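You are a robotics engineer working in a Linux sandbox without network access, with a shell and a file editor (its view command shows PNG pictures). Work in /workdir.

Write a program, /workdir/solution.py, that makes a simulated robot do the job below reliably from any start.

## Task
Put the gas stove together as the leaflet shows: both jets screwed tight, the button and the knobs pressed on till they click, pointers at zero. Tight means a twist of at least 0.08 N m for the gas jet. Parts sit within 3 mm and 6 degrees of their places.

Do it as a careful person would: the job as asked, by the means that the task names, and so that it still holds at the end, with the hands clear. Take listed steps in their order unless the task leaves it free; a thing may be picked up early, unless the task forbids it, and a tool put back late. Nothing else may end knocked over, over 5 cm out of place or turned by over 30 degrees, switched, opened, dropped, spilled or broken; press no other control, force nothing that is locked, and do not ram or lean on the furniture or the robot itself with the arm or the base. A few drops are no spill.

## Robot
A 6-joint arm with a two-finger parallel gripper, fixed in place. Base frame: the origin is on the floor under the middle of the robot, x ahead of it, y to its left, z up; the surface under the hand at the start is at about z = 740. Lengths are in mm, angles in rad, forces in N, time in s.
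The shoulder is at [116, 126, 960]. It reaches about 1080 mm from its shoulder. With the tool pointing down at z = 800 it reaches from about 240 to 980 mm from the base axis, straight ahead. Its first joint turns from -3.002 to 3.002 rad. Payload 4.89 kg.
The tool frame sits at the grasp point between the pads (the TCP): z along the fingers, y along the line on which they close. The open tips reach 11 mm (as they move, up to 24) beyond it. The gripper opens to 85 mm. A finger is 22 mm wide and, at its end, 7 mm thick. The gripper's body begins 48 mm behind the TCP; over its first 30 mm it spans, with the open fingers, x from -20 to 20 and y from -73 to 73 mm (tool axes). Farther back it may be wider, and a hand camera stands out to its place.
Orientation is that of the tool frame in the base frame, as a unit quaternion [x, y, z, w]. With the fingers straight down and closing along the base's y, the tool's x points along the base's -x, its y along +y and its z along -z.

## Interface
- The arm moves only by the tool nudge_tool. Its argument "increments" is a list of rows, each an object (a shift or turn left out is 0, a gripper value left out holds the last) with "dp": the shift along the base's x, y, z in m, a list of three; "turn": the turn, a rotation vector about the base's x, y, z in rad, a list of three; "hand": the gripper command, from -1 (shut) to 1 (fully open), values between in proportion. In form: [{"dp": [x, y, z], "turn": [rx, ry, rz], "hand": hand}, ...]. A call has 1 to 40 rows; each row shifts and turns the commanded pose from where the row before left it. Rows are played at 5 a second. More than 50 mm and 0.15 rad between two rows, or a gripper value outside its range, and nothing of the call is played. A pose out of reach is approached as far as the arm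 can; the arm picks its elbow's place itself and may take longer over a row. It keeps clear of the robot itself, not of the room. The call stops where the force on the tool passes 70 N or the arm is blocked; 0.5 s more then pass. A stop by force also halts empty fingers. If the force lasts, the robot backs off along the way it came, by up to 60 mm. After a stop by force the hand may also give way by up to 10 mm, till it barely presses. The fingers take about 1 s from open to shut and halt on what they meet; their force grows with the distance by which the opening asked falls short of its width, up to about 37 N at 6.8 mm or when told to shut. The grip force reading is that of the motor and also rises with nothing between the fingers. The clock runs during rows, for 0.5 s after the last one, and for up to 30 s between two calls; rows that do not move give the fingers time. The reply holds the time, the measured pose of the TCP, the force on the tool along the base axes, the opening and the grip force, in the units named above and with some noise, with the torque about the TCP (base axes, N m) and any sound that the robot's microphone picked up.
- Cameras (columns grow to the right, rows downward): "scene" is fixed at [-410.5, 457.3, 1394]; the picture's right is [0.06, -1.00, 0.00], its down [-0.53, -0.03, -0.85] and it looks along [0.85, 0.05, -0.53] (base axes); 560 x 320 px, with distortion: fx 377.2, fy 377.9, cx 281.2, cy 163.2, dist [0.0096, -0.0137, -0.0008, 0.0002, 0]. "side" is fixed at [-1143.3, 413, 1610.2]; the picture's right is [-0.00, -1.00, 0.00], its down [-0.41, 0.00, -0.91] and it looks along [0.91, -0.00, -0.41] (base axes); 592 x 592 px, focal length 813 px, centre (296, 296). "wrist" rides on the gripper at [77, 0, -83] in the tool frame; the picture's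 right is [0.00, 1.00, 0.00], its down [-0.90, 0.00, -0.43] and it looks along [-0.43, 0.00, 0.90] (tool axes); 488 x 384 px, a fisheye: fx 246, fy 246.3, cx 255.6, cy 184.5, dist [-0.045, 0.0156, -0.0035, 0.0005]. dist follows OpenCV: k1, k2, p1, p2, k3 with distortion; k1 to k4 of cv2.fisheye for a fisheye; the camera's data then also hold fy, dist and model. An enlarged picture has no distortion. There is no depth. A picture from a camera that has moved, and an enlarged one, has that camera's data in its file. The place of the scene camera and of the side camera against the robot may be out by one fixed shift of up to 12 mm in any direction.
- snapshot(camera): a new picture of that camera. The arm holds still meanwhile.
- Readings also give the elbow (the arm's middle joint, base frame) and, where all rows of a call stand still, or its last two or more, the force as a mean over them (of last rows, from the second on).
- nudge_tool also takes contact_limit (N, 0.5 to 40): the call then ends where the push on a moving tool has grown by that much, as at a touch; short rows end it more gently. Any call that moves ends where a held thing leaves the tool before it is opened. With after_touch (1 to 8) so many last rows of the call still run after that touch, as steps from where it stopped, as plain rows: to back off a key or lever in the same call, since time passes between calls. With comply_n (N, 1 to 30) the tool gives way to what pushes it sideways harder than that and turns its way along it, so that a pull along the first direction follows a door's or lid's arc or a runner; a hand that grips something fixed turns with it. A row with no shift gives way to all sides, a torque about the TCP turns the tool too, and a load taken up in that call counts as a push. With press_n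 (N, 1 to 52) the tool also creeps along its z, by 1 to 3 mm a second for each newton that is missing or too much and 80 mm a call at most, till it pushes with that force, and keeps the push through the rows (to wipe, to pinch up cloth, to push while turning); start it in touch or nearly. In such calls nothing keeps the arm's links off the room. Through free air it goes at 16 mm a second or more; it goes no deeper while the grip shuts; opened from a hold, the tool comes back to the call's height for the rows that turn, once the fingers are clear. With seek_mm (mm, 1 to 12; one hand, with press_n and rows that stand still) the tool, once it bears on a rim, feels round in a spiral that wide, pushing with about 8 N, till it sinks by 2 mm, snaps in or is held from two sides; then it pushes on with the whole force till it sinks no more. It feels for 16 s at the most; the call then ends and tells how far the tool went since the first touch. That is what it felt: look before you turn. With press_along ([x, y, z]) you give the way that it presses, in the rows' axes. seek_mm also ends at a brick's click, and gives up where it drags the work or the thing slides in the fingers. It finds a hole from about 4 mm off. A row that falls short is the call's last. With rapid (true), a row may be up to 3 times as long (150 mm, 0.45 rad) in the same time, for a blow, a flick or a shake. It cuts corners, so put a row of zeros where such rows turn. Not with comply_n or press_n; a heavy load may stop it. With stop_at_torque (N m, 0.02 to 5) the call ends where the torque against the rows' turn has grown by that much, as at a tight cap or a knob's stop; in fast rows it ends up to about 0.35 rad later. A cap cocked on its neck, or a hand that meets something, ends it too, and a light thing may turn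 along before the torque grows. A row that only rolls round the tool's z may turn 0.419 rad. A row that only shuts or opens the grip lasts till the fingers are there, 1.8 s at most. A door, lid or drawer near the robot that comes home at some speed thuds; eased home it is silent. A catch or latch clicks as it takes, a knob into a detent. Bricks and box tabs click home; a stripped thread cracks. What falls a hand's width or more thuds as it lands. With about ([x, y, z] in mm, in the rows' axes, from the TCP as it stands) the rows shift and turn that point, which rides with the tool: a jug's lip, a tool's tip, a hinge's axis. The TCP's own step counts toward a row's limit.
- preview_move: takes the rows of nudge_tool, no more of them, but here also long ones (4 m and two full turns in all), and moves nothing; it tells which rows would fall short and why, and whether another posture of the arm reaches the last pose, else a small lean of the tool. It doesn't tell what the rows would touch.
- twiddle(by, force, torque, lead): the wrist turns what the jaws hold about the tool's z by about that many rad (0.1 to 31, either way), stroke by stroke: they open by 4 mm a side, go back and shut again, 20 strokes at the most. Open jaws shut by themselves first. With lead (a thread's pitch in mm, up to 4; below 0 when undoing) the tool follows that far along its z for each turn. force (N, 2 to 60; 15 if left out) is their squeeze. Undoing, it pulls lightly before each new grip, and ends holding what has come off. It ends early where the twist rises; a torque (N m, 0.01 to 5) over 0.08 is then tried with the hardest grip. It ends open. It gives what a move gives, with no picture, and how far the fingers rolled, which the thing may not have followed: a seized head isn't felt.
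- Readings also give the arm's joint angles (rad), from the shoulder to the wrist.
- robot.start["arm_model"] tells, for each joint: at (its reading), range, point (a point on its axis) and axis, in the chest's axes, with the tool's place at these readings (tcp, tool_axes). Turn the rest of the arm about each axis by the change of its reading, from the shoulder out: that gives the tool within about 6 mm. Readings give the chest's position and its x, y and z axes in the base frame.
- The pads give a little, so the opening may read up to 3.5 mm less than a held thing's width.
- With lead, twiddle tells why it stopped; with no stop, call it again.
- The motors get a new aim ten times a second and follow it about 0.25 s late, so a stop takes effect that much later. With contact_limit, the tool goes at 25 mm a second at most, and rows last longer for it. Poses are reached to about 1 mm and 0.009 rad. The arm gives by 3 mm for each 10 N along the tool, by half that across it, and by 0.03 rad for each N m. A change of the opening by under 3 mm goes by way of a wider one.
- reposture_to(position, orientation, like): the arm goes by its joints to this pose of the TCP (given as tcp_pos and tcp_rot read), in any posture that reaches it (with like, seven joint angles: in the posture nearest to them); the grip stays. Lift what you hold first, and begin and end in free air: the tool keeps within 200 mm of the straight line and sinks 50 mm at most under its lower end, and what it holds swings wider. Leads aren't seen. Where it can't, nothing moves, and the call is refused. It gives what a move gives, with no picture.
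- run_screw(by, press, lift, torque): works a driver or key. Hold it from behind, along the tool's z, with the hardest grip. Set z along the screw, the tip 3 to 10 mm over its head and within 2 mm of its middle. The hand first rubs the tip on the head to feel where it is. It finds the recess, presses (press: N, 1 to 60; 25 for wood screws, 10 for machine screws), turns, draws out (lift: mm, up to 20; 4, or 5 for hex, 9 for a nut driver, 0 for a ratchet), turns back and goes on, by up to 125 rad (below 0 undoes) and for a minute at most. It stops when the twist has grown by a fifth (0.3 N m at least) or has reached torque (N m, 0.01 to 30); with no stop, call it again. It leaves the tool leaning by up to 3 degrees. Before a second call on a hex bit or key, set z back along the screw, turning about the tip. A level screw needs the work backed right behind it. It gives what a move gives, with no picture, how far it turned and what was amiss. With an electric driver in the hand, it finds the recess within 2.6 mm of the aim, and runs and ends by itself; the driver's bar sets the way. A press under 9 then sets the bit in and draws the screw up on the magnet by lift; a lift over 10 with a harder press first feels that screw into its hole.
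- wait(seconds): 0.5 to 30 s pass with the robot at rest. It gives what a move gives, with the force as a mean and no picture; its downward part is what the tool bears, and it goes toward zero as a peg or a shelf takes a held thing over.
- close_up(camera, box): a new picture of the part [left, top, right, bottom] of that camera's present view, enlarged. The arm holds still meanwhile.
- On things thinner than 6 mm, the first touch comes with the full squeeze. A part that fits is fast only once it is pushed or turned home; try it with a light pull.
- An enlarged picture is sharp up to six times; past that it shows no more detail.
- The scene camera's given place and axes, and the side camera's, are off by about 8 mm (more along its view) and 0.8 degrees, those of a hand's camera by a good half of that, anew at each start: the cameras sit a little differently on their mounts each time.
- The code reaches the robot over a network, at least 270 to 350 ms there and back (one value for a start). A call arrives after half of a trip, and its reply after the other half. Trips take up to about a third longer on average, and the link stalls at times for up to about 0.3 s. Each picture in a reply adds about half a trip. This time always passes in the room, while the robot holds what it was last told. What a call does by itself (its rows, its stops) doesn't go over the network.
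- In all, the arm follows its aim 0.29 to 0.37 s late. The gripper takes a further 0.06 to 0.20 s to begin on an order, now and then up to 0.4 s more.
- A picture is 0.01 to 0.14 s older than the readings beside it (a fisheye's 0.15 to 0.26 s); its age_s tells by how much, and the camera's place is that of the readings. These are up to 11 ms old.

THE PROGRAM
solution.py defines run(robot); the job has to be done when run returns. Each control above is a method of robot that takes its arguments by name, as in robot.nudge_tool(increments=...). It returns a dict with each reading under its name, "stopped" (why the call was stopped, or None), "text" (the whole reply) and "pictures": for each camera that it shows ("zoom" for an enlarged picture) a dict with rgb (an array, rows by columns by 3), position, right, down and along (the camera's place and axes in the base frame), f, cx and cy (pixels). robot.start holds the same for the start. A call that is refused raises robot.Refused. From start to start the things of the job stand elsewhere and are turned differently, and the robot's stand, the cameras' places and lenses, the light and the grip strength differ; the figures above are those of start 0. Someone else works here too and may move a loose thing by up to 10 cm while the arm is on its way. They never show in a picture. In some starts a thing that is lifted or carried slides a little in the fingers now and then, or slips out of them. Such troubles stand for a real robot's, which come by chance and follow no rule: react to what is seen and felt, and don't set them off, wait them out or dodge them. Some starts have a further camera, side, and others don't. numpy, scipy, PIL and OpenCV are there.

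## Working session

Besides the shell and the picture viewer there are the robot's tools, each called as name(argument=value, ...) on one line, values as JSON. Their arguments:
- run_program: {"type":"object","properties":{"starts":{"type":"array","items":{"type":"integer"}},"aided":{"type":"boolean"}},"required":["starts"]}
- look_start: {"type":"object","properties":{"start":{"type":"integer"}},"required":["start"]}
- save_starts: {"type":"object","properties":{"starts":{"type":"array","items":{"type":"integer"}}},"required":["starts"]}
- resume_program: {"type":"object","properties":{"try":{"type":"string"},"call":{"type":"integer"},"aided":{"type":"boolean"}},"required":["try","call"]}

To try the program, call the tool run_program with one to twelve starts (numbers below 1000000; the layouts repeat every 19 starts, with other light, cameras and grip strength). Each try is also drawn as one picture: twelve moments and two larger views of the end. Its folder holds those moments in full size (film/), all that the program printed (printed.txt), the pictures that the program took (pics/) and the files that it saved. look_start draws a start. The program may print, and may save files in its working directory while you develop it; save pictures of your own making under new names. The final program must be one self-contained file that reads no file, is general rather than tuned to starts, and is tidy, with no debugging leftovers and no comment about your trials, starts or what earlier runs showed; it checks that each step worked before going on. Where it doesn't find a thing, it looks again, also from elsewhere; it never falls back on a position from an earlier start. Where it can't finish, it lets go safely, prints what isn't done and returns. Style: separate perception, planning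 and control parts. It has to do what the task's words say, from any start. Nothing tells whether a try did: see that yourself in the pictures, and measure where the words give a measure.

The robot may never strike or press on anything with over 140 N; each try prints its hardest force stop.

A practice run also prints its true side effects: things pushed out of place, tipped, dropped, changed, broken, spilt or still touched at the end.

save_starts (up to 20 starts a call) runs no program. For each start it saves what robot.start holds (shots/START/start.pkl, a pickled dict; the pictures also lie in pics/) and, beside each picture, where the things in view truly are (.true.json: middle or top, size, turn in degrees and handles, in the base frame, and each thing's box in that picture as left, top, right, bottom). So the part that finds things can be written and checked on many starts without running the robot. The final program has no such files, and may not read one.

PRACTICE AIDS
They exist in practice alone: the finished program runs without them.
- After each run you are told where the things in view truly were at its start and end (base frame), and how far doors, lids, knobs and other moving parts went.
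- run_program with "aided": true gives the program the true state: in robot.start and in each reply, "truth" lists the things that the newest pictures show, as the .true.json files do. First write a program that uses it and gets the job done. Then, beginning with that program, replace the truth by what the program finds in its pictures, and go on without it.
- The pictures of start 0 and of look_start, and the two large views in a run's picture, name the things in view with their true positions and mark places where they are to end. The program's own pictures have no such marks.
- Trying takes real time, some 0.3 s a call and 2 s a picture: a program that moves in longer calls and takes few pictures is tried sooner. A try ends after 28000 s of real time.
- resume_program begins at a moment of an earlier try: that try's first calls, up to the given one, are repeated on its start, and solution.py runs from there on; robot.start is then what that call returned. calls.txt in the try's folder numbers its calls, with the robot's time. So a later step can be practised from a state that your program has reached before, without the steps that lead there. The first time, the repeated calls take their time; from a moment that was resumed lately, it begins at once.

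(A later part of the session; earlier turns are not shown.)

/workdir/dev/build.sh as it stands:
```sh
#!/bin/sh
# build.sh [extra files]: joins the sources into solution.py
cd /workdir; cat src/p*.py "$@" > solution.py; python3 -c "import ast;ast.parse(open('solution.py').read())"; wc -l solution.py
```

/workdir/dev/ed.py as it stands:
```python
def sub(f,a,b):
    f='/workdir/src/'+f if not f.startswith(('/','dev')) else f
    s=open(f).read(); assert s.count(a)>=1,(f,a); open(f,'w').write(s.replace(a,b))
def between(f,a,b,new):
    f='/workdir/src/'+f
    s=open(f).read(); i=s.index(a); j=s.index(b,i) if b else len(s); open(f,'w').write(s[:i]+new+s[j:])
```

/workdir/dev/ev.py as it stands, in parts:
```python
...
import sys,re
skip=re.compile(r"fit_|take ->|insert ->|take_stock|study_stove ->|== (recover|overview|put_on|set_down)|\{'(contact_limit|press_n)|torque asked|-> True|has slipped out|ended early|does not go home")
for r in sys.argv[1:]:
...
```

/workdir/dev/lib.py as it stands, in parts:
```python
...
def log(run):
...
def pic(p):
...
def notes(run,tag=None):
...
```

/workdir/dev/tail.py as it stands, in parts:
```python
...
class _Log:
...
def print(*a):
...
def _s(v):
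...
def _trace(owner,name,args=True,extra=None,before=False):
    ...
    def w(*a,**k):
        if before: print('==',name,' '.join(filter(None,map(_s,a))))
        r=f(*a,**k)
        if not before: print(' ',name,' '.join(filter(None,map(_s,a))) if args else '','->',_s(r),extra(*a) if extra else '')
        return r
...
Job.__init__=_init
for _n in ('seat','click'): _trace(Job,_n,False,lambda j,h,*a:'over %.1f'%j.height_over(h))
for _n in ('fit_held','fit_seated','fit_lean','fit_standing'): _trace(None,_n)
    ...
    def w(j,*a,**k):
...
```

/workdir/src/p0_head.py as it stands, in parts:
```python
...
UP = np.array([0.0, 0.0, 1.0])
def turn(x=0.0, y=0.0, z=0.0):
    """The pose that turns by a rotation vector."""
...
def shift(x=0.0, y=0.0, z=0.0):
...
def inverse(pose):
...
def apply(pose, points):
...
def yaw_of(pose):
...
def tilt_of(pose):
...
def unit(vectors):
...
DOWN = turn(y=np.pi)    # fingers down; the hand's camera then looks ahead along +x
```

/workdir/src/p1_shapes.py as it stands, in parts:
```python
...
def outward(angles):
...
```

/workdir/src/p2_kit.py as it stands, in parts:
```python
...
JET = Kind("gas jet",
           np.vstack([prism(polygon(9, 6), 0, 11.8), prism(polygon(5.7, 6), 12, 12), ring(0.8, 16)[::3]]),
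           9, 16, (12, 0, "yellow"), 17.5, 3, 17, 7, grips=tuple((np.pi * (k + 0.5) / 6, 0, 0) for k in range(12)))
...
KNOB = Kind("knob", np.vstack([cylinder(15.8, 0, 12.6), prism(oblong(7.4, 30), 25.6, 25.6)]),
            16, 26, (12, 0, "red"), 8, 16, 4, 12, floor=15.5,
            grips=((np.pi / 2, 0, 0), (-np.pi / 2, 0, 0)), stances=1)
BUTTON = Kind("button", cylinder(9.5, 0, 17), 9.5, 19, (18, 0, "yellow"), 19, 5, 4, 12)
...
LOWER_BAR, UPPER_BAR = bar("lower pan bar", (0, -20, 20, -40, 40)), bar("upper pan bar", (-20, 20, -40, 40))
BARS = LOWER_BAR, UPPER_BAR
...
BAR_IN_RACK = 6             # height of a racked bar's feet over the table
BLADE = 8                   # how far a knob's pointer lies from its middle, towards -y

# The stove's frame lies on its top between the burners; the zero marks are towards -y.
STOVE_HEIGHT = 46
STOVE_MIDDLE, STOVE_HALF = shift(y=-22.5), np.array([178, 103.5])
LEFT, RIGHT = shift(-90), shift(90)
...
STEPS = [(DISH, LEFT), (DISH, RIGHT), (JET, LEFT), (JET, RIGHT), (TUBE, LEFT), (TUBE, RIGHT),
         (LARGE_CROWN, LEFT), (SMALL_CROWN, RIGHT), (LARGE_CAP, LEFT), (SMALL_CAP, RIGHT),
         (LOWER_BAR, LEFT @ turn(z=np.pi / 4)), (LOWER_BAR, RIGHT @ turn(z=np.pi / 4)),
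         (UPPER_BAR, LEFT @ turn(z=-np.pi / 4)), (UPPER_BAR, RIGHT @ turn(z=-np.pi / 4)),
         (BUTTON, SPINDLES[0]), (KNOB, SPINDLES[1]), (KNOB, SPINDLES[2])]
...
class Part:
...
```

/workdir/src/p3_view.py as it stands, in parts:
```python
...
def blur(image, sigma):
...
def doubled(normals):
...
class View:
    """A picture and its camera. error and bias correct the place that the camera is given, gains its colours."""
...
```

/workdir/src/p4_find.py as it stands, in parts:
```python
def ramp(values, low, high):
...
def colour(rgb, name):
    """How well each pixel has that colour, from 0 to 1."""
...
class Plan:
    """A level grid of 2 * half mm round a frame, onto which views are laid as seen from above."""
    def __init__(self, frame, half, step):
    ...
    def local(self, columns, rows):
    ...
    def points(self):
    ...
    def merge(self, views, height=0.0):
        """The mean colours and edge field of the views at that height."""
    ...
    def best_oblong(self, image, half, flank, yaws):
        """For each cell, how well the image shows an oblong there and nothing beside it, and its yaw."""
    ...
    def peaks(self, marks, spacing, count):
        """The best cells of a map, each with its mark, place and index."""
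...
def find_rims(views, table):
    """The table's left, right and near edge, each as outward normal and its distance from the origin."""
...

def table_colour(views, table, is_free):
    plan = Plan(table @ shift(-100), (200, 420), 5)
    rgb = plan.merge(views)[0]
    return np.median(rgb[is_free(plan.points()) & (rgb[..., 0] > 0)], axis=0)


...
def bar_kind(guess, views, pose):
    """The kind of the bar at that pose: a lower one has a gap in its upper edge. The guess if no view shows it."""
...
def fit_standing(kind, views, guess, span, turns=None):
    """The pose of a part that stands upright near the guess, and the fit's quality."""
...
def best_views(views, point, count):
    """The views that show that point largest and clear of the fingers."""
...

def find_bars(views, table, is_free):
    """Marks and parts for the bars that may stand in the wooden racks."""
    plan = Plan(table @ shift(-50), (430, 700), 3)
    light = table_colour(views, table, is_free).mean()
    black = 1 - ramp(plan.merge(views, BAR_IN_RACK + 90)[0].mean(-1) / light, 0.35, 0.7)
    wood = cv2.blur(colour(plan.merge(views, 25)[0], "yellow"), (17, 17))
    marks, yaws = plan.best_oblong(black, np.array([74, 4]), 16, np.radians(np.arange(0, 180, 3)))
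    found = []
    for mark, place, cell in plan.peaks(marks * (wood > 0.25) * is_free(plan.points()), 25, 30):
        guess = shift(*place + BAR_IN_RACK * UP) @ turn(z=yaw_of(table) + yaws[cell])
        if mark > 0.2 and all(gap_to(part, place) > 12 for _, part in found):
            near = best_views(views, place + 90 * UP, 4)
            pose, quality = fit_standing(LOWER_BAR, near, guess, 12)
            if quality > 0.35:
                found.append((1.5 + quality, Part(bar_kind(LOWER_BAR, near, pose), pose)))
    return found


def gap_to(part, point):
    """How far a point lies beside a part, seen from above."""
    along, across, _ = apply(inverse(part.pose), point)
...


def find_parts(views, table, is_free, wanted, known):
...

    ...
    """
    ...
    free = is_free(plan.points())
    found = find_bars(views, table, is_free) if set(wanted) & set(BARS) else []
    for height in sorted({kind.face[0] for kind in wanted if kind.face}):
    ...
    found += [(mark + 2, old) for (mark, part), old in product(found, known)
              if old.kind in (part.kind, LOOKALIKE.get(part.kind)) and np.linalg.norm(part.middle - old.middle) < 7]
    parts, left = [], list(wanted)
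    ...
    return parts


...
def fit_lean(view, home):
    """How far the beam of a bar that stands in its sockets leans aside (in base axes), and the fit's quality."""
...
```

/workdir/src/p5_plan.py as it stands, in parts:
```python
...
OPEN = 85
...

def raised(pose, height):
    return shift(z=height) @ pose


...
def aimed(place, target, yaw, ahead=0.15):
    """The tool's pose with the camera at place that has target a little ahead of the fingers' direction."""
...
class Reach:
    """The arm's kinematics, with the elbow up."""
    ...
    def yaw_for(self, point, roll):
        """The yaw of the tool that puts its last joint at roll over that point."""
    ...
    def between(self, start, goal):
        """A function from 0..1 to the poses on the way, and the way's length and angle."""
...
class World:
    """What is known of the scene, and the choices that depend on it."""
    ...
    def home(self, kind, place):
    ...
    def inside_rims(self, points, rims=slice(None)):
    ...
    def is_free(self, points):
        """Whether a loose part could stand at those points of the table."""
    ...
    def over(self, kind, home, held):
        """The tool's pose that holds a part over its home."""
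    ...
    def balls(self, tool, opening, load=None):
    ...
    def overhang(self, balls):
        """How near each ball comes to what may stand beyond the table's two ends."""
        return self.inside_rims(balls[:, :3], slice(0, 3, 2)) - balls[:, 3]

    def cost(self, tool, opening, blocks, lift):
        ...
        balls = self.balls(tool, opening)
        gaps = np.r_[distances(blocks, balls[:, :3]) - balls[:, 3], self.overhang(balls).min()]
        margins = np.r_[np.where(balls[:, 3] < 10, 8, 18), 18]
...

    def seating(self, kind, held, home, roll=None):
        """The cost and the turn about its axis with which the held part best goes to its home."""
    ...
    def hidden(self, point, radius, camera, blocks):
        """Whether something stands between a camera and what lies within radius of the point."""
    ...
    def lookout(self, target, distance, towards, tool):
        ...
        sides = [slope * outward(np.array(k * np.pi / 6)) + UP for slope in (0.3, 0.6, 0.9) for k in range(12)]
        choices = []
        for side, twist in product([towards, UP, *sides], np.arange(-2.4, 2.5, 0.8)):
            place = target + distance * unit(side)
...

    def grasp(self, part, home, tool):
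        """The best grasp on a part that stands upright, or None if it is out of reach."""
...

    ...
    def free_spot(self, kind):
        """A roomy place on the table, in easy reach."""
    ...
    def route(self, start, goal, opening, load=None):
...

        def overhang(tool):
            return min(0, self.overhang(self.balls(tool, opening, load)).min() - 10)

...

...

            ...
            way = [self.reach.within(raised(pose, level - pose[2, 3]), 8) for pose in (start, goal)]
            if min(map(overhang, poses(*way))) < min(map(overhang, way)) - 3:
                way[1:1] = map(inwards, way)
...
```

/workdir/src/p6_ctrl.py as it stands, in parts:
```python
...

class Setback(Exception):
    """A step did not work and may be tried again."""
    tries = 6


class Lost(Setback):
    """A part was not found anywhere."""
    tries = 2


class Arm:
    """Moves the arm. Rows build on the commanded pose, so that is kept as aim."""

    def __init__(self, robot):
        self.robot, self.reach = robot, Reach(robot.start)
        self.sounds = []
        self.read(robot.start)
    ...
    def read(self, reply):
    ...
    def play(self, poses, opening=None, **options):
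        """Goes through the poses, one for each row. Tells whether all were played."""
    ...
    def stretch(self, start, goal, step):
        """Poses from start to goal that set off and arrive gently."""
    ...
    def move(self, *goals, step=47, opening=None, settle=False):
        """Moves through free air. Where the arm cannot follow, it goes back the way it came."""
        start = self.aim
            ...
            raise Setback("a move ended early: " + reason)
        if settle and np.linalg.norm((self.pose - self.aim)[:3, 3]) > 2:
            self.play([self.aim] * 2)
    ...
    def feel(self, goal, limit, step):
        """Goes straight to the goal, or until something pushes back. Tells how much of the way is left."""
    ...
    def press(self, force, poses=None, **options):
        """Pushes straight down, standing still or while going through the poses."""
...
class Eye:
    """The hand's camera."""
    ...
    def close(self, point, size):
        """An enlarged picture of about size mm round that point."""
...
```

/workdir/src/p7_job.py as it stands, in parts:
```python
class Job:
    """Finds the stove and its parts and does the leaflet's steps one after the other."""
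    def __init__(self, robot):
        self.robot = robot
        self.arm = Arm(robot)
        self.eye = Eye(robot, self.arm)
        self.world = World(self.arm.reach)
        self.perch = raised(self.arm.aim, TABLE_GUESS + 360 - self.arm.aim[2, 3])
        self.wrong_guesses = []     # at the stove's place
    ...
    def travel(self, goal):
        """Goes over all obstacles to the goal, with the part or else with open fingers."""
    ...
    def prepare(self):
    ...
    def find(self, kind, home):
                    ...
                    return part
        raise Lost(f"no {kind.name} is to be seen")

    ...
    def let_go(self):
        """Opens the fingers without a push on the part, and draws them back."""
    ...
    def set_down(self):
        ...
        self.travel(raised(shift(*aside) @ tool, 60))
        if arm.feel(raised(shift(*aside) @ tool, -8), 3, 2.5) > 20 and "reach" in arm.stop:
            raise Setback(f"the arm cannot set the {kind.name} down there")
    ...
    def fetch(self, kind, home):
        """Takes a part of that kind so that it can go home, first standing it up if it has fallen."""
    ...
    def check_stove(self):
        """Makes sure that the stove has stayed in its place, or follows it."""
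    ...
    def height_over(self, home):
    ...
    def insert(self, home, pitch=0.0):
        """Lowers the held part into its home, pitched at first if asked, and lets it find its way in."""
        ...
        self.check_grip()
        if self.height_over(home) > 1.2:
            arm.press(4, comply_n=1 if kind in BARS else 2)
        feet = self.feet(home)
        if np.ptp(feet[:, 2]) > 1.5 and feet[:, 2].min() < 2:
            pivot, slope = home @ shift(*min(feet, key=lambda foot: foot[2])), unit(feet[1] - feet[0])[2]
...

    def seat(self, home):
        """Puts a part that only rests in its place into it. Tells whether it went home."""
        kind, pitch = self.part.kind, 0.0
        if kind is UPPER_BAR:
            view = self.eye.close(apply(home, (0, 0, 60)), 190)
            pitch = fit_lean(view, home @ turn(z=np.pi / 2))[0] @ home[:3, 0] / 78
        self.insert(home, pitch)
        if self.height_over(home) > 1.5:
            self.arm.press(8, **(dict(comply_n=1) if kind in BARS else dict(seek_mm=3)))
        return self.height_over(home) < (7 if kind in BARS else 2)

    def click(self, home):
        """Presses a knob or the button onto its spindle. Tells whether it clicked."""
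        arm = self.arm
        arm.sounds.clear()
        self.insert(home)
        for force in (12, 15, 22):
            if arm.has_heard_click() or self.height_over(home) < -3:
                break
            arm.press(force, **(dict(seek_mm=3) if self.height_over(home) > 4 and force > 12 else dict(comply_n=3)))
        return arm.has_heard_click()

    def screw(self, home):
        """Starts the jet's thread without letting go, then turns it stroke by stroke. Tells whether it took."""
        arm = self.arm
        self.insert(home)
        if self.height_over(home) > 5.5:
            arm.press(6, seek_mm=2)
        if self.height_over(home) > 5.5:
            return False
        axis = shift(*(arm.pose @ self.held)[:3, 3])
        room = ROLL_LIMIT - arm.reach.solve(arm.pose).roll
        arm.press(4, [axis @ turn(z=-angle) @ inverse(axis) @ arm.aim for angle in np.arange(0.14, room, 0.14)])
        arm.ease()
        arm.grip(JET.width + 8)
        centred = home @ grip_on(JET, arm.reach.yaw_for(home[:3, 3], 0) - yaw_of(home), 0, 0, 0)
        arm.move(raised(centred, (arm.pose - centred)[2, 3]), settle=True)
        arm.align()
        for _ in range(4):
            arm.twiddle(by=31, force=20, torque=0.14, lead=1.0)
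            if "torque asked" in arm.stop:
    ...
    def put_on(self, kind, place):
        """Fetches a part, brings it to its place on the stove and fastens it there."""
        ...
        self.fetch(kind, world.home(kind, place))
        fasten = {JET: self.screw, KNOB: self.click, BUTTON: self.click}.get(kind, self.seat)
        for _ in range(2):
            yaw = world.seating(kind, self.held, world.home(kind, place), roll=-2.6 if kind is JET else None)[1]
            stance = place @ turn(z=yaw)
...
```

View /workdir/pics/a.png

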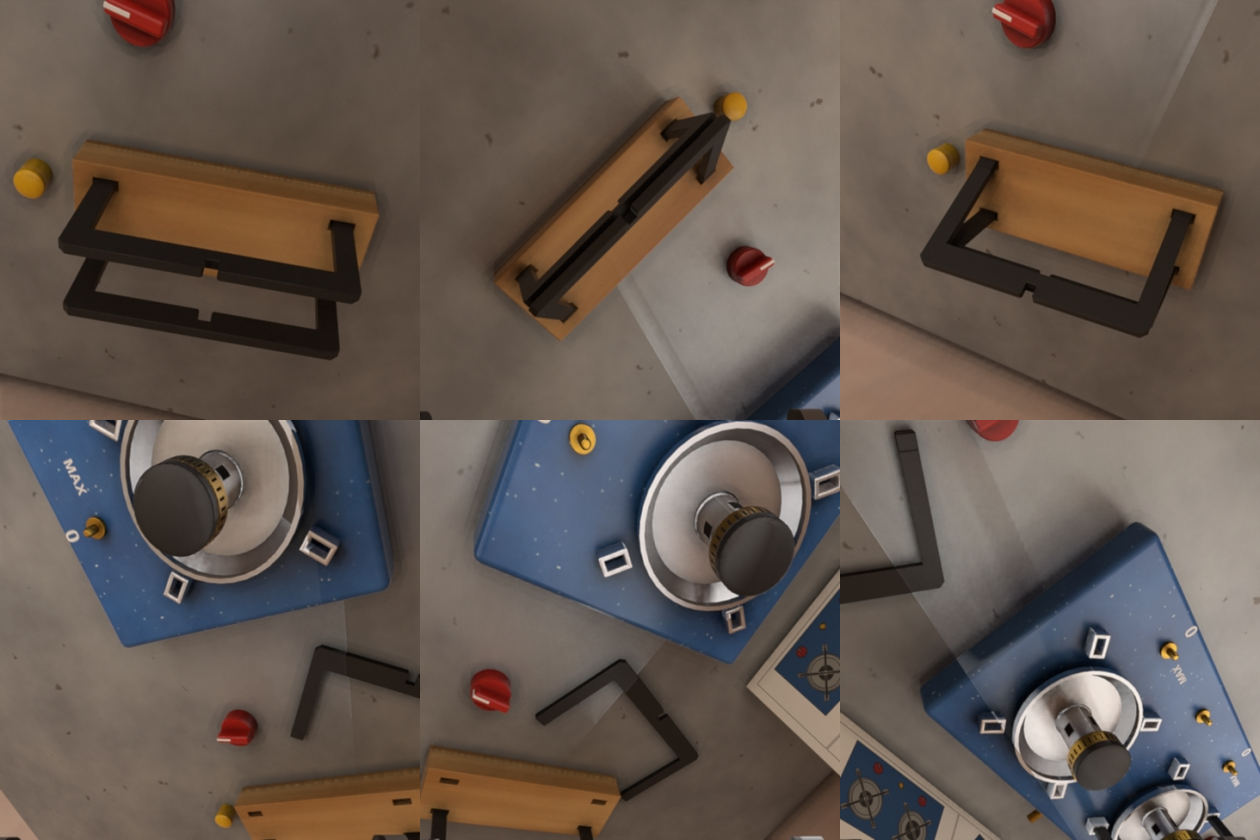

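```bash
cd /workdir; cat dev/x_prop3.py; grep -n "def bar_rests" -A14 src_bak3/p5_plan.py | head -30; grep -n "PROP" src_bak3/*.py | head; grep -n "rims" src/*.py | cut -c1-140
```

```text
_OVERVIEW=False; _WATCH=600
def _truth_of(j,at,show=''):
    r=j.robot.snapshot(camera='scene'); ts=[t for t in r['truth'] if 'pan bar' in t['name']]
    t=min(ts,key=lambda t:np.linalg.norm(np.array(t['centre'])-at))
    print(show,'truth',apply(inverse(j.world.stove@STOVE_MIDDLE),t['centre']).round().tolist(),'tilt',t['tilt'],'off',(t['centre']-at).round().tolist()); return t
def _locate(j,kind,at,show=''):
    t=_truth_of(j,at,show); c=np.array(t['centre'],float)
    ps=[shift(*c)@turn(z=np.radians(t['yaw']))@turn(x=s*np.radians(t['tilt']))@shift(z=-47.5) for s in (1,-1)]
    views=j.look_round(Part(kind,ps[0]),c,230); fit=SolidFit(kind,views)
    p=max((fit.polish(p) for p in ps),key=fit.quality); return Part(kind,p,True,True)
def _exp(j):
    global PROP_LEAN
    j.prepare(); w=j.world; a=j.arm; home=w.home(LOWER_BAR,STEPS[10][1]); st=w.stove@STOVE_MIDDLE
    part=j.find(LOWER_BAR,home)
    def show(tag,out):
        at=LOWER_BAR.middle(a.pose@j.held) if j.part else show.at; show.at=at
        ts=[t for t in j.robot.snapshot(camera='scene')['truth'] if 'lower pan bar' in t['name']]
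        t=min(ts,key=lambda t:np.linalg.norm(np.array(t['centre'])-at)); c=np.array(t['centre'])
        print('S',tag,'out %.1f z %.0f tilt %s yaw %.0f'%((c-st[:3,3])@out,c[2]-740,t['tilt'],(t['yaw']-np.degrees(yaw_of(st))+45)%90-45),'| model out %.1f z %.0f'%((at-st[:3,3])@out,at[2]-w.table[2,3]))
    for n,(lean,limit) in enumerate([(0.1,2.5),(0.03,2.5),(-0.04,5)]*3):
        try:
            w.failed.clear()
            if part.upright:
                j.take(part,home); pose=w.free_spot(LOWER_BAR)@turn(z=yaw_of(w.table)+n)@turn(x=0.35)
                tool=min((pose@turn(z=y)@inverse(j.held) for y in (0,np.pi)),key=lambda t:w.cost(t,18,w.blocks(),60))
                j.travel(raised(w.reach.within(tool),3)); m=part.kind.middle(a.pose@j.held); j.part=None; a.grip(60); a.move(raised(a.aim,70))
                part=_locate(j,part.kind,m,'FELL'); w.loose.append(part)
            j.take(part,home); print('S TRIAL tip',apply(inverse(j.held),[0,0,24]).round(),'lean',np.degrees(tilt_of(j.held@DOWN)).round())
            j.set_down(); m=w.loose.pop().middle
            a.move(raised(a.aim,60)); part=_locate(j,part.kind,m,'END'); w.loose.append(part)
        except Setback as e:
            print('S',e); j.part=None; a.move(raised(a.aim,60),opening=OPEN); w.loose=[p for p in w.loose if p is not part]; part=_locate(j,part.kind,part.middle,'LOST'); w.loose.append(part)
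Job.run=_exp
395:    def bar_rests(self):
396-        """Costs and poses of a bar that leans against the stove's front or ends, or else lies on a free spot."""
397-        foot, (length, depth) = self.stove @ STOVE_MIDDLE @ shift(z=-STOVE_HEIGHT), STOVE_HALF + 13
398-        sides = [turn(z=np.pi) @ shift(x, depth) for x in (-90, -45, 0, 45, 90)]
399-        sides += [turn(z=yaw) @ shift(0, length) for yaw in (-np.pi / 2, np.pi / 2)]
400-        others = [one for part in self.loose for one in part_blocks(part)] + self.racks + self.leaflet_blocks()
401-        rests = []
402-        for side in sides:
403-            poses = [foot @ side @ turn(x=0.1) @ turn(z=yaw) for yaw in (0, np.pi)]
404-            regrip = min(self.cost(pose @ grip_on(LOWER_BAR, 0, 0, 0, 0), 18, self.blocks(), 115) for pose in poses)
405-            room = distances(others, part_balls(LOWER_BAR, poses[0])[:, :3]).min(initial=99) if others else 99
406-            rests += [(regrip + 2 * max(0, 25 - room) ** 2, pose) for pose in poses if room > 6]
407-        spot = self.free_spot(LOWER_BAR)
408-        return rests + [(500, spot @ turn(z=yaw) @ turn(x=roll) @ shift(z=-LOWER_BAR.height / 2))
409-                        for yaw in np.arange(6) * np.pi / 3 for roll in (-np.pi / 2, np.pi / 2)]
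src/p4_find.py:258:def find_rims(views, table):
src/p4_find.py:272:    rims = max(([strongest(yaw + side) for side in sides] for yaw in np.radians(np.arange(-35, 35, 0.7))),
src/p4_find.py:273:               key=lambda rims: sum(rim[0] for rim in rims))
src/p4_find.py:274:    normals = [table[:3, :3] @ outward(np.array(yaw)) for _, yaw, _ in rims]
src/p4_find.py:276:            for normal, (mark, _, distance) in zip(normals, rims)]
src/p4_find.py:290:    rims = sum(np.exp(-(radius - r) ** 2 / 2) / r for r in (kind.radius - 0.3, inner) if r)
src/p4_find.py:291:    kernel = doubled(unit(offsets)) * (rims / rims.sum())[..., None]
src/p5_plan.py:194:    rims: list = field(default_factory=list)
src/p5_plan.py:229:    def inside_rims(self, points, rims=slice(None)):
src/p5_plan.py:230:        return np.min([limit - points @ normal for normal, limit in self.rims[rims]] + [0 * points[..., 0] + 999], 0)
src/p5_plan.py:234:        free = (distances([self.stove_block()], points) > 4) & (self.inside_rims(points) > -20)
src/p5_plan.py:254:                                           plan, self.inside_rims(plan.points()) > 3, kind)]
src/p5_plan.py:265:        places = places[(gaps < kind.size / 2 + 2) & (gaps > (-30 if kind in BARS else 0)) & (self.inside_rims(places) > 
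src/p5_plan.py:294:        return self.inside_rims(balls[:, :3], slice(0, 3, 2)) - balls[:, 3]
src/p5_plan.py:424:        room = np.minimum(distances(blocks, points), self.inside_rims(points) - 40)
src/p7_job.py:117:        world.rims = find_rims(views, world.table)
```

```bash
cd /workdir; python3 - <<'E'
exec(open('dev/ed.py').read())
between('p4_find.py','def find_rims','def table_colour','''def find_rims(views, table):
    """The table's near, left, right and far edge, each as outward normal and its distance from the origin."""
    plan = Plan(table, (720, 720), 3)
    field = plan.merge(views)[1]
    cells = plan.local(*np.meshgrid(*map(np.arange, plan.count)))

    def strongest(yaw, inner, outer):
        normal = outward(np.array(yaw))[:2]
        out, beside = cells @ normal, abs(cells @ [-normal[1], normal[0]])
        band = (out > 230) & (out < 700) & (beside >= inner) & (beside < outer)
        marks = np.bincount((out[band] / 3).astype(int), field[band] @ doubled(normal)) * 1.5 / (outer - inner)
        return marks.max(), yaw, 3 * marks.argmax() + 1.5

    sides = [(np.pi, 0, 270), (np.pi / 2, 0, 270), (-np.pi / 2, 0, 270), (0, 270, 470)]   # the leaflet hides the last's middle
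    rims = max(([strongest(yaw + side, *span) for side, *span in sides] for yaw in np.radians(np.arange(-35, 35, 0.7))),
               key=lambda rims: sum(rim[0] for rim in rims))
    normals = [table[:3, :3] @ outward(np.array(yaw)) for _, yaw, _ in rims]
    return [(normal, normal @ table[:3, 3] + (distance if mark > 0.3 else 700))
            for normal, (mark, _, distance) in zip(normals, rims)]


''')
sub('p4_find.py','''            if quality > 0.35:
                found.append((1.5''','''            if quality > 0.4 and is_free(apply(pose, [(-50, 0, 0), (50, 0, 0)])).all():
                found.append((1.5''')
sub('p5_plan.py','''        """How near each ball comes to what may stand beyond the table's two ends."""
        return self.inside_rims(balls[:, :3], slice(0, 3, 2)) - balls[:, 3]
''','''        """How far the balls stand out over the table's two ends and its back, where there may be walls."""
        outs = [(balls[:, :3] @ normal + balls[:, 3]).max() - limit for normal, limit in self.rims[1:]]
        return np.array(outs or [-999.0] * 3)
''')
sub('p5_plan.py','self.overhang(balls).min()]','-self.overhang(balls).max()]')
sub('p5_plan.py','return min(0, self.overhang(self.balls(tool, opening, load)).min() - 10)','return max(-10, *self.overhang(self.balls(tool, opening, load)))')
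sub('p5_plan.py','if min(map(overhang, poses(*way))) < min(map(overhang, way)) - 3:','if max(map(overhang, poses(*way))) > max(map(overhang, way)) + 3:')
sub('p5_plan.py','''    def inside_rims(self, points, rims=slice(None)):
        return np.min([limit - points @ normal for normal, limit in self.rims[rims]] +''','''    def inside_rims(self, points):
        return np.min([limit - points @ normal for normal, limit in self.rims] +''')
between('p5_plan.py','''        choices = []
        for side, twist in product([towards''','    def grasp(','''        for farther in (1, 1.4, 2):
            choices = []
            for side, twist in product([towards, UP, *sides], np.arange(-2.4, 2.5, 0.8)):
                place = target + farther * distance * unit(side)
                pose = aimed(place, target, self.reach.yaw_for(place, twist), 0.25)
                cost = self.cost(pose, OPEN, blocks, 0) + 200 * np.linalg.norm(unit(side) - unit(towards))
                cost += 60 * self.hidden(target, 8, place, blocks) + 30 * tilt_of(pose @ DOWN) + 4 * abs(twist - roll)
                choices.append((cost, pose))
            cost, pose = min(choices, key=lambda choice: choice[0])
            if cost < 600:
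                return pose
        raise Setback("there is no safe place to look from")

''')
sub('p6_ctrl.py','''class Setback(Exception):
    """A step did not work and may be tried again."""
    tries = 6


class Lost(Setback):
    """A part was not found anywhere."""
    tries = 2


''','')
sub('p5_plan.py','''def raised(pose, height):''','''class Setback(Exception):
    """A step did not work and may be tried again."""
    tries = 6


class Mishap(Setback):
    """A part is nowhere to be seen, or the arm has met something."""
    tries = 2


def raised(pose, height):''')
sub('p7_job.py','raise Lost(','raise Mishap(')
sub('p6_ctrl.py','''    def __init__(self, robot):
        self.robot, self.reach = robot, Reach(robot.start)
        self.sounds = []''','''    def __init__(self, robot, world):
        self.robot, self.world, self.reach = robot, world, world.reach
        self.ventured = np.full(3, -10.0)      # the greatest overhang so far
        self.sounds = []''')
sub('p7_job.py','''        self.arm = Arm(robot)
        self.eye = Eye(robot, self.arm)
        self.world = World(self.arm.reach)
''','''        self.world = World(Reach(robot.start))
        self.arm = Arm(robot, self.world)
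        self.eye = Eye(robot, self.arm)
''')
between('p6_ctrl.py','''        """Moves through free air. Where''','''        if settle and np.linalg''','''        """Moves through free air, feeling its way where the hand goes farther out from the table than before.

        Where the arm cannot follow, it goes back the way it came.
        """
        start = self.aim
        poses = [pose for a, b in zip([start, *goals], goals) for pose in self.stretch(a, b, step)]
        poses += [goals[-1]] * (3 if settle else 1)
        outs = [self.world.overhang(self.world.balls(pose, opening or self.opening)) for pose in poses]
        outs = np.maximum.accumulate([self.ventured, *outs])
        ventures = np.nonzero((np.diff(outs, axis=0) > 1).any(1))[0]
        first, last = (ventures[0], ventures[-1] + 1) if len(ventures) else (0, 0)
        if not (self.play(poses[:first], opening) and self.play(poses[first:last], opening, contact_limit=12)
                and self.play(poses[last:], opening)):
            reason = self.stop
            if "reach" in reason:
                reached = np.argmin([np.abs((pose - self.pose) * [300, 300, 300, 1]).sum() for pose in poses])
                back = [start, *poses][:max(1, reached)][::-1]
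                self.play(self.stretch(self.aim, back[0], 20) + back)
            if "passed its limit" in reason:
                raise Mishap("the hand has met something on its way")
            raise Setback("a move ended early: " + reason)
        self.ventured = outs[-1]
''')
E
cat > /tmp/a.py <<'E'
exec(open('/workdir/dev/lib.py').read())
for run in sorted(os.path.basename(d) for d in glob.glob('runs/028_*')+glob.glob('runs/031_*')):
    if not os.path.exists(f'runs/{run}/notes.pkl') or not notes(run,'take_stock'): continue
    L=log(run); n=notes(run,'take_stock')[0]; eye=n['eye']
    ps=[pic(list(L[c][2]['pictures'].values())[0]) for c in range(1,24) if L[c][2].get('pictures')][:12]
    x,y,z=(n['stove']@STOVE_MIDDLE)[:3,3]; table=shift(x,y,z-46)@turn(z=np.arctan2(y,x))
    W=World(Reach(L[0][2]),table,n['stove']); g=table_colour([View(p) for p in ps],table,W.is_free); W.leaflet=n['leaflet']
    views=[View(p,eye[2],eye[1],g.mean()/g) for p in ps]
    t=time.time(); W.rims=find_rims(views,table); t=time.time()-t
    b=find_bars(views,table,W.is_free)
    print(run,[round(l-nn@table[:3,3]) for nn,l in W.rims],'%.1fs'%t,[(round(float(m)-1.5,2),p.kind.name[0],round(W.inside_rims(apply(p.pose,[(-50,0,0),(50,0,0)])).min())) for m,p in b])
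E
python3 /tmp/a.py; awk '/put_on lower/{f=1} /put_on button/{f=0} f' runs/031_start54/out.txt | grep -e "10 ->" -e "not where" -e "put_on" -e "take ->" | sed -e 's/  */ /g' -e 's/ [0-9]*s\]/]/' -e 's/pan bar//' | cut -c1-140
```

```text
028_start19 [404, 478, 614, 410] 0.9s [(0.79, 'l', 75), (0.8, 'l', 252), (0.74, 'u', 212), (0.62, 'u', 35)]
028_start20 [380, 476, 604, 412] 1.0s [(0.86, 'l', 85), (0.78, 'u', 46), (0.74, 'u', 194), (0.85, 'l', 234), (0.43, 'l', 88)]
028_start21 [412, 490, 596, 380] 0.9s [(0.85, 'l', 104), (0.7, 'u', 64), (0.81, 'l', 232), (0.72, 'u', 192)]
028_start22 [416, 460, 620, 379] 0.9s [(0.73, 'u', 77), (0.83, 'u', 117), (0.79, 'u', 149), (0.89, 'l', 187), (0.41, 'l', 237)]
028_start23 [430, 472, 608, 362] 0.9s [(0.79, 'l', 75), (0.81, 'u', 163), (0.83, 'l', 203), (0.53, 'u', 35)]
028_start24 [422, 466, 614, 392] 0.9s [(0.79, 'l', 75), (0.81, 'l', 231), (0.59, 'u', 35), (0.7, 'u', 191)]
028_start36 [404, 470, 610, 386] 0.9s [(0.86, 'l', 97), (0.78, 'u', 57), (0.85, 'l', 239), (0.74, 'u', 199)]
031_start25 [404, 476, 604, 388] 0.9s [(0.77, 'l', 91), (0.59, 'u', 51), (0.82, 'l', 188), (0.66, 'u', 148)]
031_start26 [428, 470, 610, 380] 0.9s [(0.84, 'l', 96), (0.68, 'u', 56), (0.82, 'l', 177), (0.79, 'u', 179)]
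031_start27 [406, 478, 608, 400] 1.1s [(0.78, 'l', 95), (0.63, 'u', 56), (0.83, 'l', 216), (0.8, 'u', 178), (0.4, 'l', 239)]
031_start28 [380, 472, 608, 412] 0.9s [(0.8, 'l', 83), (0.74, 'u', 44), (0.84, 'l', 246), (0.75, 'u', 206)]
031_start29 [422, 464, 616, 382] 0.9s [(0.81, 'l', 86), (0.69, 'u', 46), (0.83, 'l', 228), (0.7, 'u', 189)]
031_start30 [434, 478, 602, 370] 0.9s [(0.8, 'l', 76), (0.8, 'l', 223), (0.54, 'u', 36), (0.75, 'u', 183)]
031_start31 [442, 494, 586, 350] 0.9s [(0.84, 'l', 79), (0.84, 'l', 227), (0.66, 'u', 38), (0.78, 'u', 187)]
031_start54 [292, 532, 548, 500] 0.9s [(0.8, 'l', 73), (0.53, 'u', 34), (0.85, 'l', 190), (0.87, 'l', 178), (0.56, 'l', 187)]
[226] == put_on lower  (-90.0 0.0 0.0 y45.0 t0.0)
[228] fit_standing lower  [] (817.2 315.6 746.2 y61.4 t0.0) 10 -> [(817.8 316.8 746.2 y61.6 t0.0) 0.89] 
[247] == put_on lower  (90.0 0.0 0.0 y45.0 t0.0)
[250] fit_standing lower  [] (852.7 296.8 746.2 y61.3 t0.0) 10 -> [(852.2 297.9 746.2 y61.6 t0.0) 0.89] 
[252] fit_standing upper  [] (833.6 300.3 746.2 y-138.2 t0.0) 10 -> [(840.3 308.5 746.2 y-135.2 t0.0) 0.30] 
[254] fit_standing upper  [] (833.6 300.3 746.2 y-138.2 t0.0) 10 -> [(837.5 309.9 746.2 y-134.0 t0.0) 0.25] 
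[254] the lower  is not where it was seen
[275] fit_standing lower  [] (832.9 297.0 746.2 y61.3 t0.0) 10 -> [(833.0 300.6 746.2 y61.4 t0.0) 0.54] 
[277] fit_standing lower  [] (832.9 297.0 746.2 y61.3 t0.0) 10 -> [(845.0 298.2 746.2 y61.3 t0.0) 0.36] 
[277] the lower  is not where it was seen
[311] fit_standing upper  [] (196.6 780.7 746.2 y-142.4 t0.0) 10 -> [(196.8 781.6 746.2 y-142.6 t0.0) 0.89] 
[332] == put_on upper  (-90.0 0.0 0.0 y-45.0 t0.0)
[334] fit_standing upper  [] (852.2 297.9 746.2 y61.6 t0.0) 10 -> [(852.6 297.8 746.2 y61.5 t0.0) 0.89] 
[355] == put_on upper  (90.0 0.0 0.0 y-45.0 t0.0)
[375] fit_standing upper  [] (182.8 796.6 746.2 y47.5 t0.0) 10 -> [(188.6 811.8 746.2 y44.9 t0.0) 0.40] 
[378] fit_standing upper  [] (182.8 796.6 746.2 y47.5 t0.0) 10 -> [(179.8 806.8 746.2 y48.4 t0.0) 0.29] 
[378] the upper  is not where it was seen
```

```bash
cd /workdir; python3 - <<'E'
exec(open('dev/ed.py').read())
between('p4_find.py','def find_bars','def gap_to','''def find_bars(views, table, is_free, known):
    """Marks and parts for the bars that stand in the wooden racks, where they are parallel and a slot apart."""
    plan = Plan(table @ shift(-50), (430, 700), 3)
    light = table_colour(views, table, is_free).mean()
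    black = 1 - ramp(plan.merge(views, BAR_IN_RACK + 90)[0].mean(-1) / light, 0.35, 0.7)
    wood = cv2.blur(colour(plan.merge(views, 25)[0], "yellow"), (17, 17))
    marks, yaws = plan.best_oblong(black, np.array([74, 4]), 16, np.radians(np.arange(0, 180, 3)))
    fits, found = [], []

    def try_at(guess):
        near = best_views(views, apply(guess, 84 * UP), 4)
        if near and all(gap_to(part, guess[:3, 3]) > 12 for quality, part in fits if quality > 0.65):
            pose, quality = fit_standing(LOWER_BAR, near, guess, 12)
            if quality > 0.4 and is_free(apply(pose, [(-50, 0, 0), (50, 0, 0)])).all():
                fits.append((quality, Part(bar_kind(LOWER_BAR, near, pose), pose)))

    def goes_with(part, other):
        gap, skew = gap_to(other, part.middle), abs(part.pose[:3, 0] @ other.pose[:3, 1])
        return gap > 90 or (25 < gap < 50 and skew < 0.08)

    for part in known:
        if part.kind in BARS:
            try_at(part.pose)
    for mark, place, cell in plan.peaks(marks * (wood > 0.25) * is_free(plan.points()), 25, 30):
        if mark > 0.2:
            try_at(shift(*place + BAR_IN_RACK * UP) @ turn(z=yaw_of(table) + yaws[cell]))
    for (quality, part), side in product(list(fits), (-1, 1)):
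        if quality > 0.65:
            try_at(part.pose @ shift(y=side * SLOT_SPACING))
    for quality, part in sorted(fits, key=lambda fit: -fit[0]):
        if all(goes_with(part, other) for _, other in found):
            found.append((1.5 + quality, part))
    return found


''')
sub('p4_find.py','find_bars(views, table, is_free) if','find_bars(views, table, is_free, known) if')
sub('p4_find.py','np.linalg.norm(part.middle - old.middle) < 7]','np.linalg.norm(part.middle - old.middle) < 9]')
sub('p2_kit.py','BLADE = 8 ','SLOT_SPACING = 40           # of the two bars in a rack\nBLADE = 8 ')
E
sed -i 's/b=find_bars(views,table,W.is_free)/b=find_bars(views,table,W.is_free,[])/; s/print(run,.*/print(run[-7:],[(round(float(m)-1.5,2),p.kind.name[0],*p.middle[:2].round().astype(int).tolist()) for m,p in b])/' /tmp/a.py; python3 /tmp/a.py | tr -d "' "
```

```text
start19[(0.8,l,837,278),(0.79,l,285,799),(0.74,u,863,249),(0.62,u,254,825)]
start20[(0.86,l,753,295),(0.85,l,680,-451),(0.78,u,745,334),(0.74,u,681,-491)]
start21[(0.85,l,421,759),(0.81,l,841,130),(0.72,u,870,103),(0.7,u,397,791)]
start22[(0.89,l,775,301),(0.83,u,307,906),(0.79,u,811,283),(0.73,u,280,935)]
start23[(0.83,l,858,-229),(0.81,u,861,-269),(0.79,l,788,567),(0.53,u,787,606)]
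start24[(0.81,l,672,-402),(0.79,l,685,361),(0.7,u,675,-441),(0.59,u,692,400)]
start36[(0.86,l,329,675),(0.85,l,871,166),(0.78,u,300,704),(0.74,u,899,138)]
start25[(0.82,l,595,-398),(0.77,l,695,398),(0.66,u,596,-438),(0.59,u,698,438)]
start26[(0.84,l,-342,730),(0.82,l,399,778),(0.79,u,439,776),(0.68,u,-382,728)]
start27[(0.83,l,835,261),(0.8,u,853,225),(0.78,l,325,810),(0.63,u,302,843)]
start28[(0.84,l,684,-437),(0.8,l,745,307),(0.75,u,682,-477),(0.74,u,742,347)]
start29[(0.83,l,690,-347),(0.81,l,690,405),(0.7,u,699,-386),(0.69,u,688,445)]
start30[(0.8,l,621,465),(0.8,l,648,-308),(0.75,u,652,-348),(0.54,u,619,505)]
start31[(0.84,l,884,241),(0.84,l,267,712),(0.78,u,909,210),(0.66,u,239,741)]
start54[(0.87,l,853,297),(0.85,l,817,316),(0.8,l,197,781),(0.58,u,173,813)]
```

```bash
cd /workdir; python3 - <<'E'
exec(open('dev/ed.py').read())
between('p7_job.py','''        feet = self.feet(home)
        if np.ptp''','''    def click(''','''
    def seat(self, home):
        """Puts a round part that only rests in its place into it. Tells whether it went home."""
        self.insert(home)
        if self.height_over(home) > 1.5:
            self.arm.press(8, seek_mm=3)
        return self.height_over(home) < 2

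    def sway(self, home, roll=0.0):
        """Presses the held bar down lightly while it turns level about its feet and rocks from side to side."""
        arm, feet = self.arm, self.feet(home)
        pivot, slope = home @ shift(*feet.mean(0)), unit(feet[1] - feet[0])[2]
        turns = [turn(roll * np.sin(2 * np.pi * share), slope * share) for share in np.r_[np.linspace(0, 1, 13), 1, 1]]
        arm.press(4, [pivot @ one @ inverse(pivot) @ arm.aim for one in turns], comply_n=4 if roll else 1)

    def plug(self, home):
        """Stands a bar in its sockets. An upper bar's notch first meets the lower bar, which may lean aside."""
        arm, pitch = self.arm, 0.0
        if self.part.kind is UPPER_BAR:
            view = self.eye.close(apply(home, (0, 0, 60)), 190)
            pitch = fit_lean(view, home @ turn(z=np.pi / 2))[0] @ home[:3, 0] / 78
        self.insert(home, pitch)
        if self.feet(home)[:, 2].min() > SOCKET_HEIGHT - 1.5:
            return False
        if self.height_over(home) > 1.5:
            self.sway(home)
        if self.height_over(home) > 7:
            arm.move(raised(arm.aim, 2.5), settle=True)
            self.sway(home, 0.02)
        if self.height_over(home) > 1.5:
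            arm.press(8, comply_n=1)
        return self.height_over(home) < 7

    def level_bar(self):
        """Presses the held bar's feet on the table: that undoes a turn in the fingers and shows how far it has slid."""
        arm, world = self.arm, self.world
        spot, blocks = world.free_spot(self.part.kind), world.blocks()
        tool = min((spot @ turn(z=yaw) @ inverse(self.held) for yaw in np.arange(12) * np.pi / 6),
                   key=lambda tool: world.cost(tool, self.width, blocks, 50))
        self.travel(raised(tool, 50))
        arm.feel(raised(tool, -10), 10, 2)
        arm.press(6)
        pose, grip = arm.pose @ self.held, shift(*apply(arm.pose, 18 * UP))
        pose = grip @ turn(*pose[2, 0] * pose[:3, 1]) @ inverse(grip) @ pose
        self.held = inverse(arm.pose) @ raised(pose, (spot - pose)[2, 3])

''')
sub('p7_job.py','''        if self.height_over(home) > 1.2:
            arm.press(4, comply_n=1 if kind in BARS else 2)
''','''        if self.height_over(home) > 1.2:
            arm.press(4, comply_n=1 if kind in BARS else 2)
''')
between('p7_job.py','''        fasten = {JET''','''            yaw = world.seating''','''        fasten = self.plug if kind in BARS else {JET: self.screw, KNOB: self.click, BUTTON: self.click}.get(kind, self.seat)
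        for attempt, slid in enumerate((0, 0, 1.5, -3, 4.5, -6) if kind in BARS else (0, 0)):
            if kind in BARS and attempt in (1, 4):
                self.level_bar()
            self.held = self.held @ shift(slid)
''')
sub('p2_kit.py','STOVE_HEIGHT = 46\n','STOVE_HEIGHT, SOCKET_HEIGHT = 46, 12\n')
sub('p7_job.py','''        if arm.feel(raised(shift(*aside) @ tool, -8), 3, 2.5) > 20 and''','''        if arm.feel(raised(shift(*aside) @ tool, -10), 8 if kind in BARS else 3, 2.5) > 20 and''')
E
cat > dev/x_notch.py <<'E'
_WATCH=900
def _exp(j):
    j.prepare(); w=j.world; a=j.arm; rng=np.random.default_rng(1)
    for st in (10,11): j.put_on(*STEPS[st])
    fl=fit_lean; err=[0.0]
    def fit_lean2(view,home):
        d,q=fl(view,home); return d+err[0]*home[:3,1],q
    globals()['fit_lean']=fit_lean2
    for st in (12,13):
        kind,place=STEPS[st]; j.fetch(kind,w.home(kind,place))
        stance=place@turn(z=w.seating(kind,j.held,w.home(kind,place))[1])
        for n,(e,ey) in enumerate([(1.3,0),(-1.3,0),(0,0),(2.5,0),(0,0.012),(-1.3,0),(0,0)]):
            true=j.held
            j.travel(w.over(kind,w.home(kind,stance),j.held)); j.check_stove(); home=w.home(kind,stance)
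            err[0]=e; j.held=true@turn(x=ey); ok=j.plug(home); j.held=true
            print('S',st,e,ey,ok,j.feet(home)[:,2].round(1).tolist())
            if n==6 and ok: break
            p=0.07*rng.choice([-1,1]) if ok else 0
            if ok: a.play([home@shift(z=h)@turn(y=p*min(1,h/6))@inverse(j.held) for h in (1,2,3,4,5,6,6,7,8,10,13,17,22,30)])
            if n==3: j.level_bar(); print('S level',_s(inverse(true)@j.held))
        w.seated.append((kind,place)); j.let_go(); a.move(raised(a.aim,45),opening=OPEN)
Job.run=_exp
E
python3 - <<'E'
exec(open('/workdir/dev/ed.py').read())
sub('/workdir/dev/tail.py',"for _n in ('seat','click'):","_trace(Job,'sway',False,lambda j,h,*a:'feet '+str(j.feet(h).round(1).tolist())); _trace(Job,'level_bar',False,lambda j:_s(inverse(j.held)))\nfor _n in ('seat','click','plug'):")
sub('/workdir/dev/tail.py',"        if not before: print(","        if not before and not (name=='fit_standing' and a[3]==12): print(")
sub('/workdir/dev/ev.py','take ->|','take ->|sway ->|')
E
dev/build.sh dev/tail.py dev/x_notch.py
```

```text
2348 solution.py
```

run_program(starts=[8,12], aided=true)

```text
start 8: the program ran to its end; ended at 609 s after 249 calls; force stops 0; side effects: none; picture: runs/032_start8/film.png
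truly, at the start (base frame, mm): gas stove body middle [526.0, 483.0, 775.0], turned -45.0 degrees; drip dish middle [389.0, 726.0, 749.0], turned -53.0 degrees; mixer tube middle [341.0, 363.0, 760.0], turned 130.0 degrees; large flame crown middle [144.0, 658.0, 752.0], turned 134.0 degrees; large burner cap middle [214.0, 437.0, 747.0], turned 173.0 degrees; lower pan bar middle [324.0, 810.0, 793.0], turned 34.0 degrees; upper pan bar middle [301.0, 843.0, 793.0], turned 34.0 degrees; drip dish middle [766.0, 350.0, 749.0], turned -44.0 degrees; mixer tube middle [750.0, 465.0, 760.0], turned -114.0 degrees; small flame crown middle [728.0, 141.0, 752.0], turned -105.0 degrees; small burner cap middle [554.0, 90.0, 747.0], turned 137.0 degrees; lower pan bar middle [836.0, 262.0, 793.0], turned 26.0 degrees; upper pan bar middle [853.0, 226.0, 793.0], turned 26.0 degrees; gas jet middle [277.0, 494.0, 748.0], turned 62.0 degrees; stove knob middle [257.0, 685.0, 753.0], turned 117.0 degrees; gas jet middle [524.0, 267.0, 748.0], turned -164.0 degrees
truly, at the end (base frame, mm): gas stove body middle [526.0, 483.0, 775.0], turned -45.0 degrees; drip dish middle [389.0, 726.0, 749.0], turned -53.0 degrees; mixer tube middle [341.0, 363.0, 760.0], turned 130.0 degrees; large flame crown middle [144.0, 658.0, 752.0], turned 134.0 degrees; large burner cap middle [214.0, 437.0, 747.0], turned 173.0 degrees; lower pan bar middle [471.0, 557.0, 834.0], turned 0.0 degrees; upper pan bar middle [472.0, 556.0, 834.0], turned -90.0 degrees; drip dish middle [766.0, 350.0, 749.0], turned -44.0 degrees; mixer tube middle [750.0, 465.0, 760.0], turned -114.0 degrees; small flame crown middle [728.0, 141.0, 752.0], turned -105.0 degrees; small burner cap middle [554.0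, 90.0, 747.0], turned 137.0 degrees; lower pan bar middle [599.0, 433.0, 833.0], turned 180.0 degrees; upper pan bar middle [598.0, 429.0, 842.0], turned 90.0 degrees; gas jet middle [277.0, 494.0, 748.0], turned 62.0 degrees; stove knob middle [257.0, 685.0, 753.0], turned 117.0 degrees; gas jet middle [524.0, 267.0, 748.0], turned -164.0 degrees

start 12: the program ran to its end; ended at 595 s after 245 calls; force stops 0; side effects: none; picture: runs/032_start12/film.png
truly, at the start (base frame, mm): gas stove body middle [601.0, 459.0, 775.0], turned -47.0 degrees; drip dish middle [427.0, 745.0, 749.0], turned -41.0 degrees; mixer tube middle [427.0, 238.0, 760.0], turned -85.0 degrees; large flame crown middle [401.0, 601.0, 752.0], turned -47.0 degrees; large burner cap middle [159.0, 482.0, 747.0], turned -62.0 degrees; lower pan bar middle [267.0, 713.0, 793.0], turned 45.0 degrees; upper pan bar middle [239.0, 741.0, 793.0], turned 45.0 degrees; drip dish middle [817.0, 307.0, 749.0], turned -42.0 degrees; mixer tube middle [459.0, 334.0, 760.0], turned -22.0 degrees; small flame crown middle [636.0, 62.0, 752.0], turned 99.0 degrees; small burner cap middle [1001.0, 157.0, 747.0], turned 107.0 degrees; lower pan bar middle [883.0, 241.0, 793.0], turned 39.0 degrees; upper pan bar middle [908.0, 210.0, 793.0], turned 39.0 degrees; gas jet middle [216.0, 395.0, 748.0], turned 123.0 degrees; stove knob middle [335.0, 650.0, 753.0], turned -101.0 degrees; stove knob middle [740.0, 172.0, 753.0], turned 18.0 degrees
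truly, at the end (base frame, mm): gas stove body middle [601.0, 459.0, 775.0], turned -47.0 degrees; drip dish middle [427.0, 745.0, 749.0], turned -41.0 degrees; mixer tube middle [427.0, 238.0, 760.0], turned -85.0 degrees; large flame crown middle [401.0, 601.0, 752.0], turned -47.0 degrees; large burner cap middle [159.0, 482.0, 747.0], turned -62.0 degrees; lower pan bar middle [550.0, 535.0, 834.0], turned -2.0 degrees; upper pan bar middle [549.0, 535.0, 834.0], turned -92.0 degrees; drip dish middle [817.0, 307.0, 749.0], turned -42.0 degrees; mixer tube middle [459.0, 334.0, 760.0], turned -22.0 degrees; small flame crown middle [636.0, 62.0, 752.0], turned 99.0 degrees; small burner cap middle [1001.0, 157.0, 747.0], turned 107.0 degrees; lower pan bar middle [671.0, 402.0, 834.0], turned 178.0 degrees; upper pan bar middle [672.0, 402.0, 834.0], turned 88.0 degrees; gas jet middle [216.0, 395.0, 748.0], turned 123.0 degrees; stove knob middle [335.0, 650.0, 753.0], turned -101.0 degrees; gas jet middle [687.0, 242.0, 748.0], turned 37.0 degrees
```

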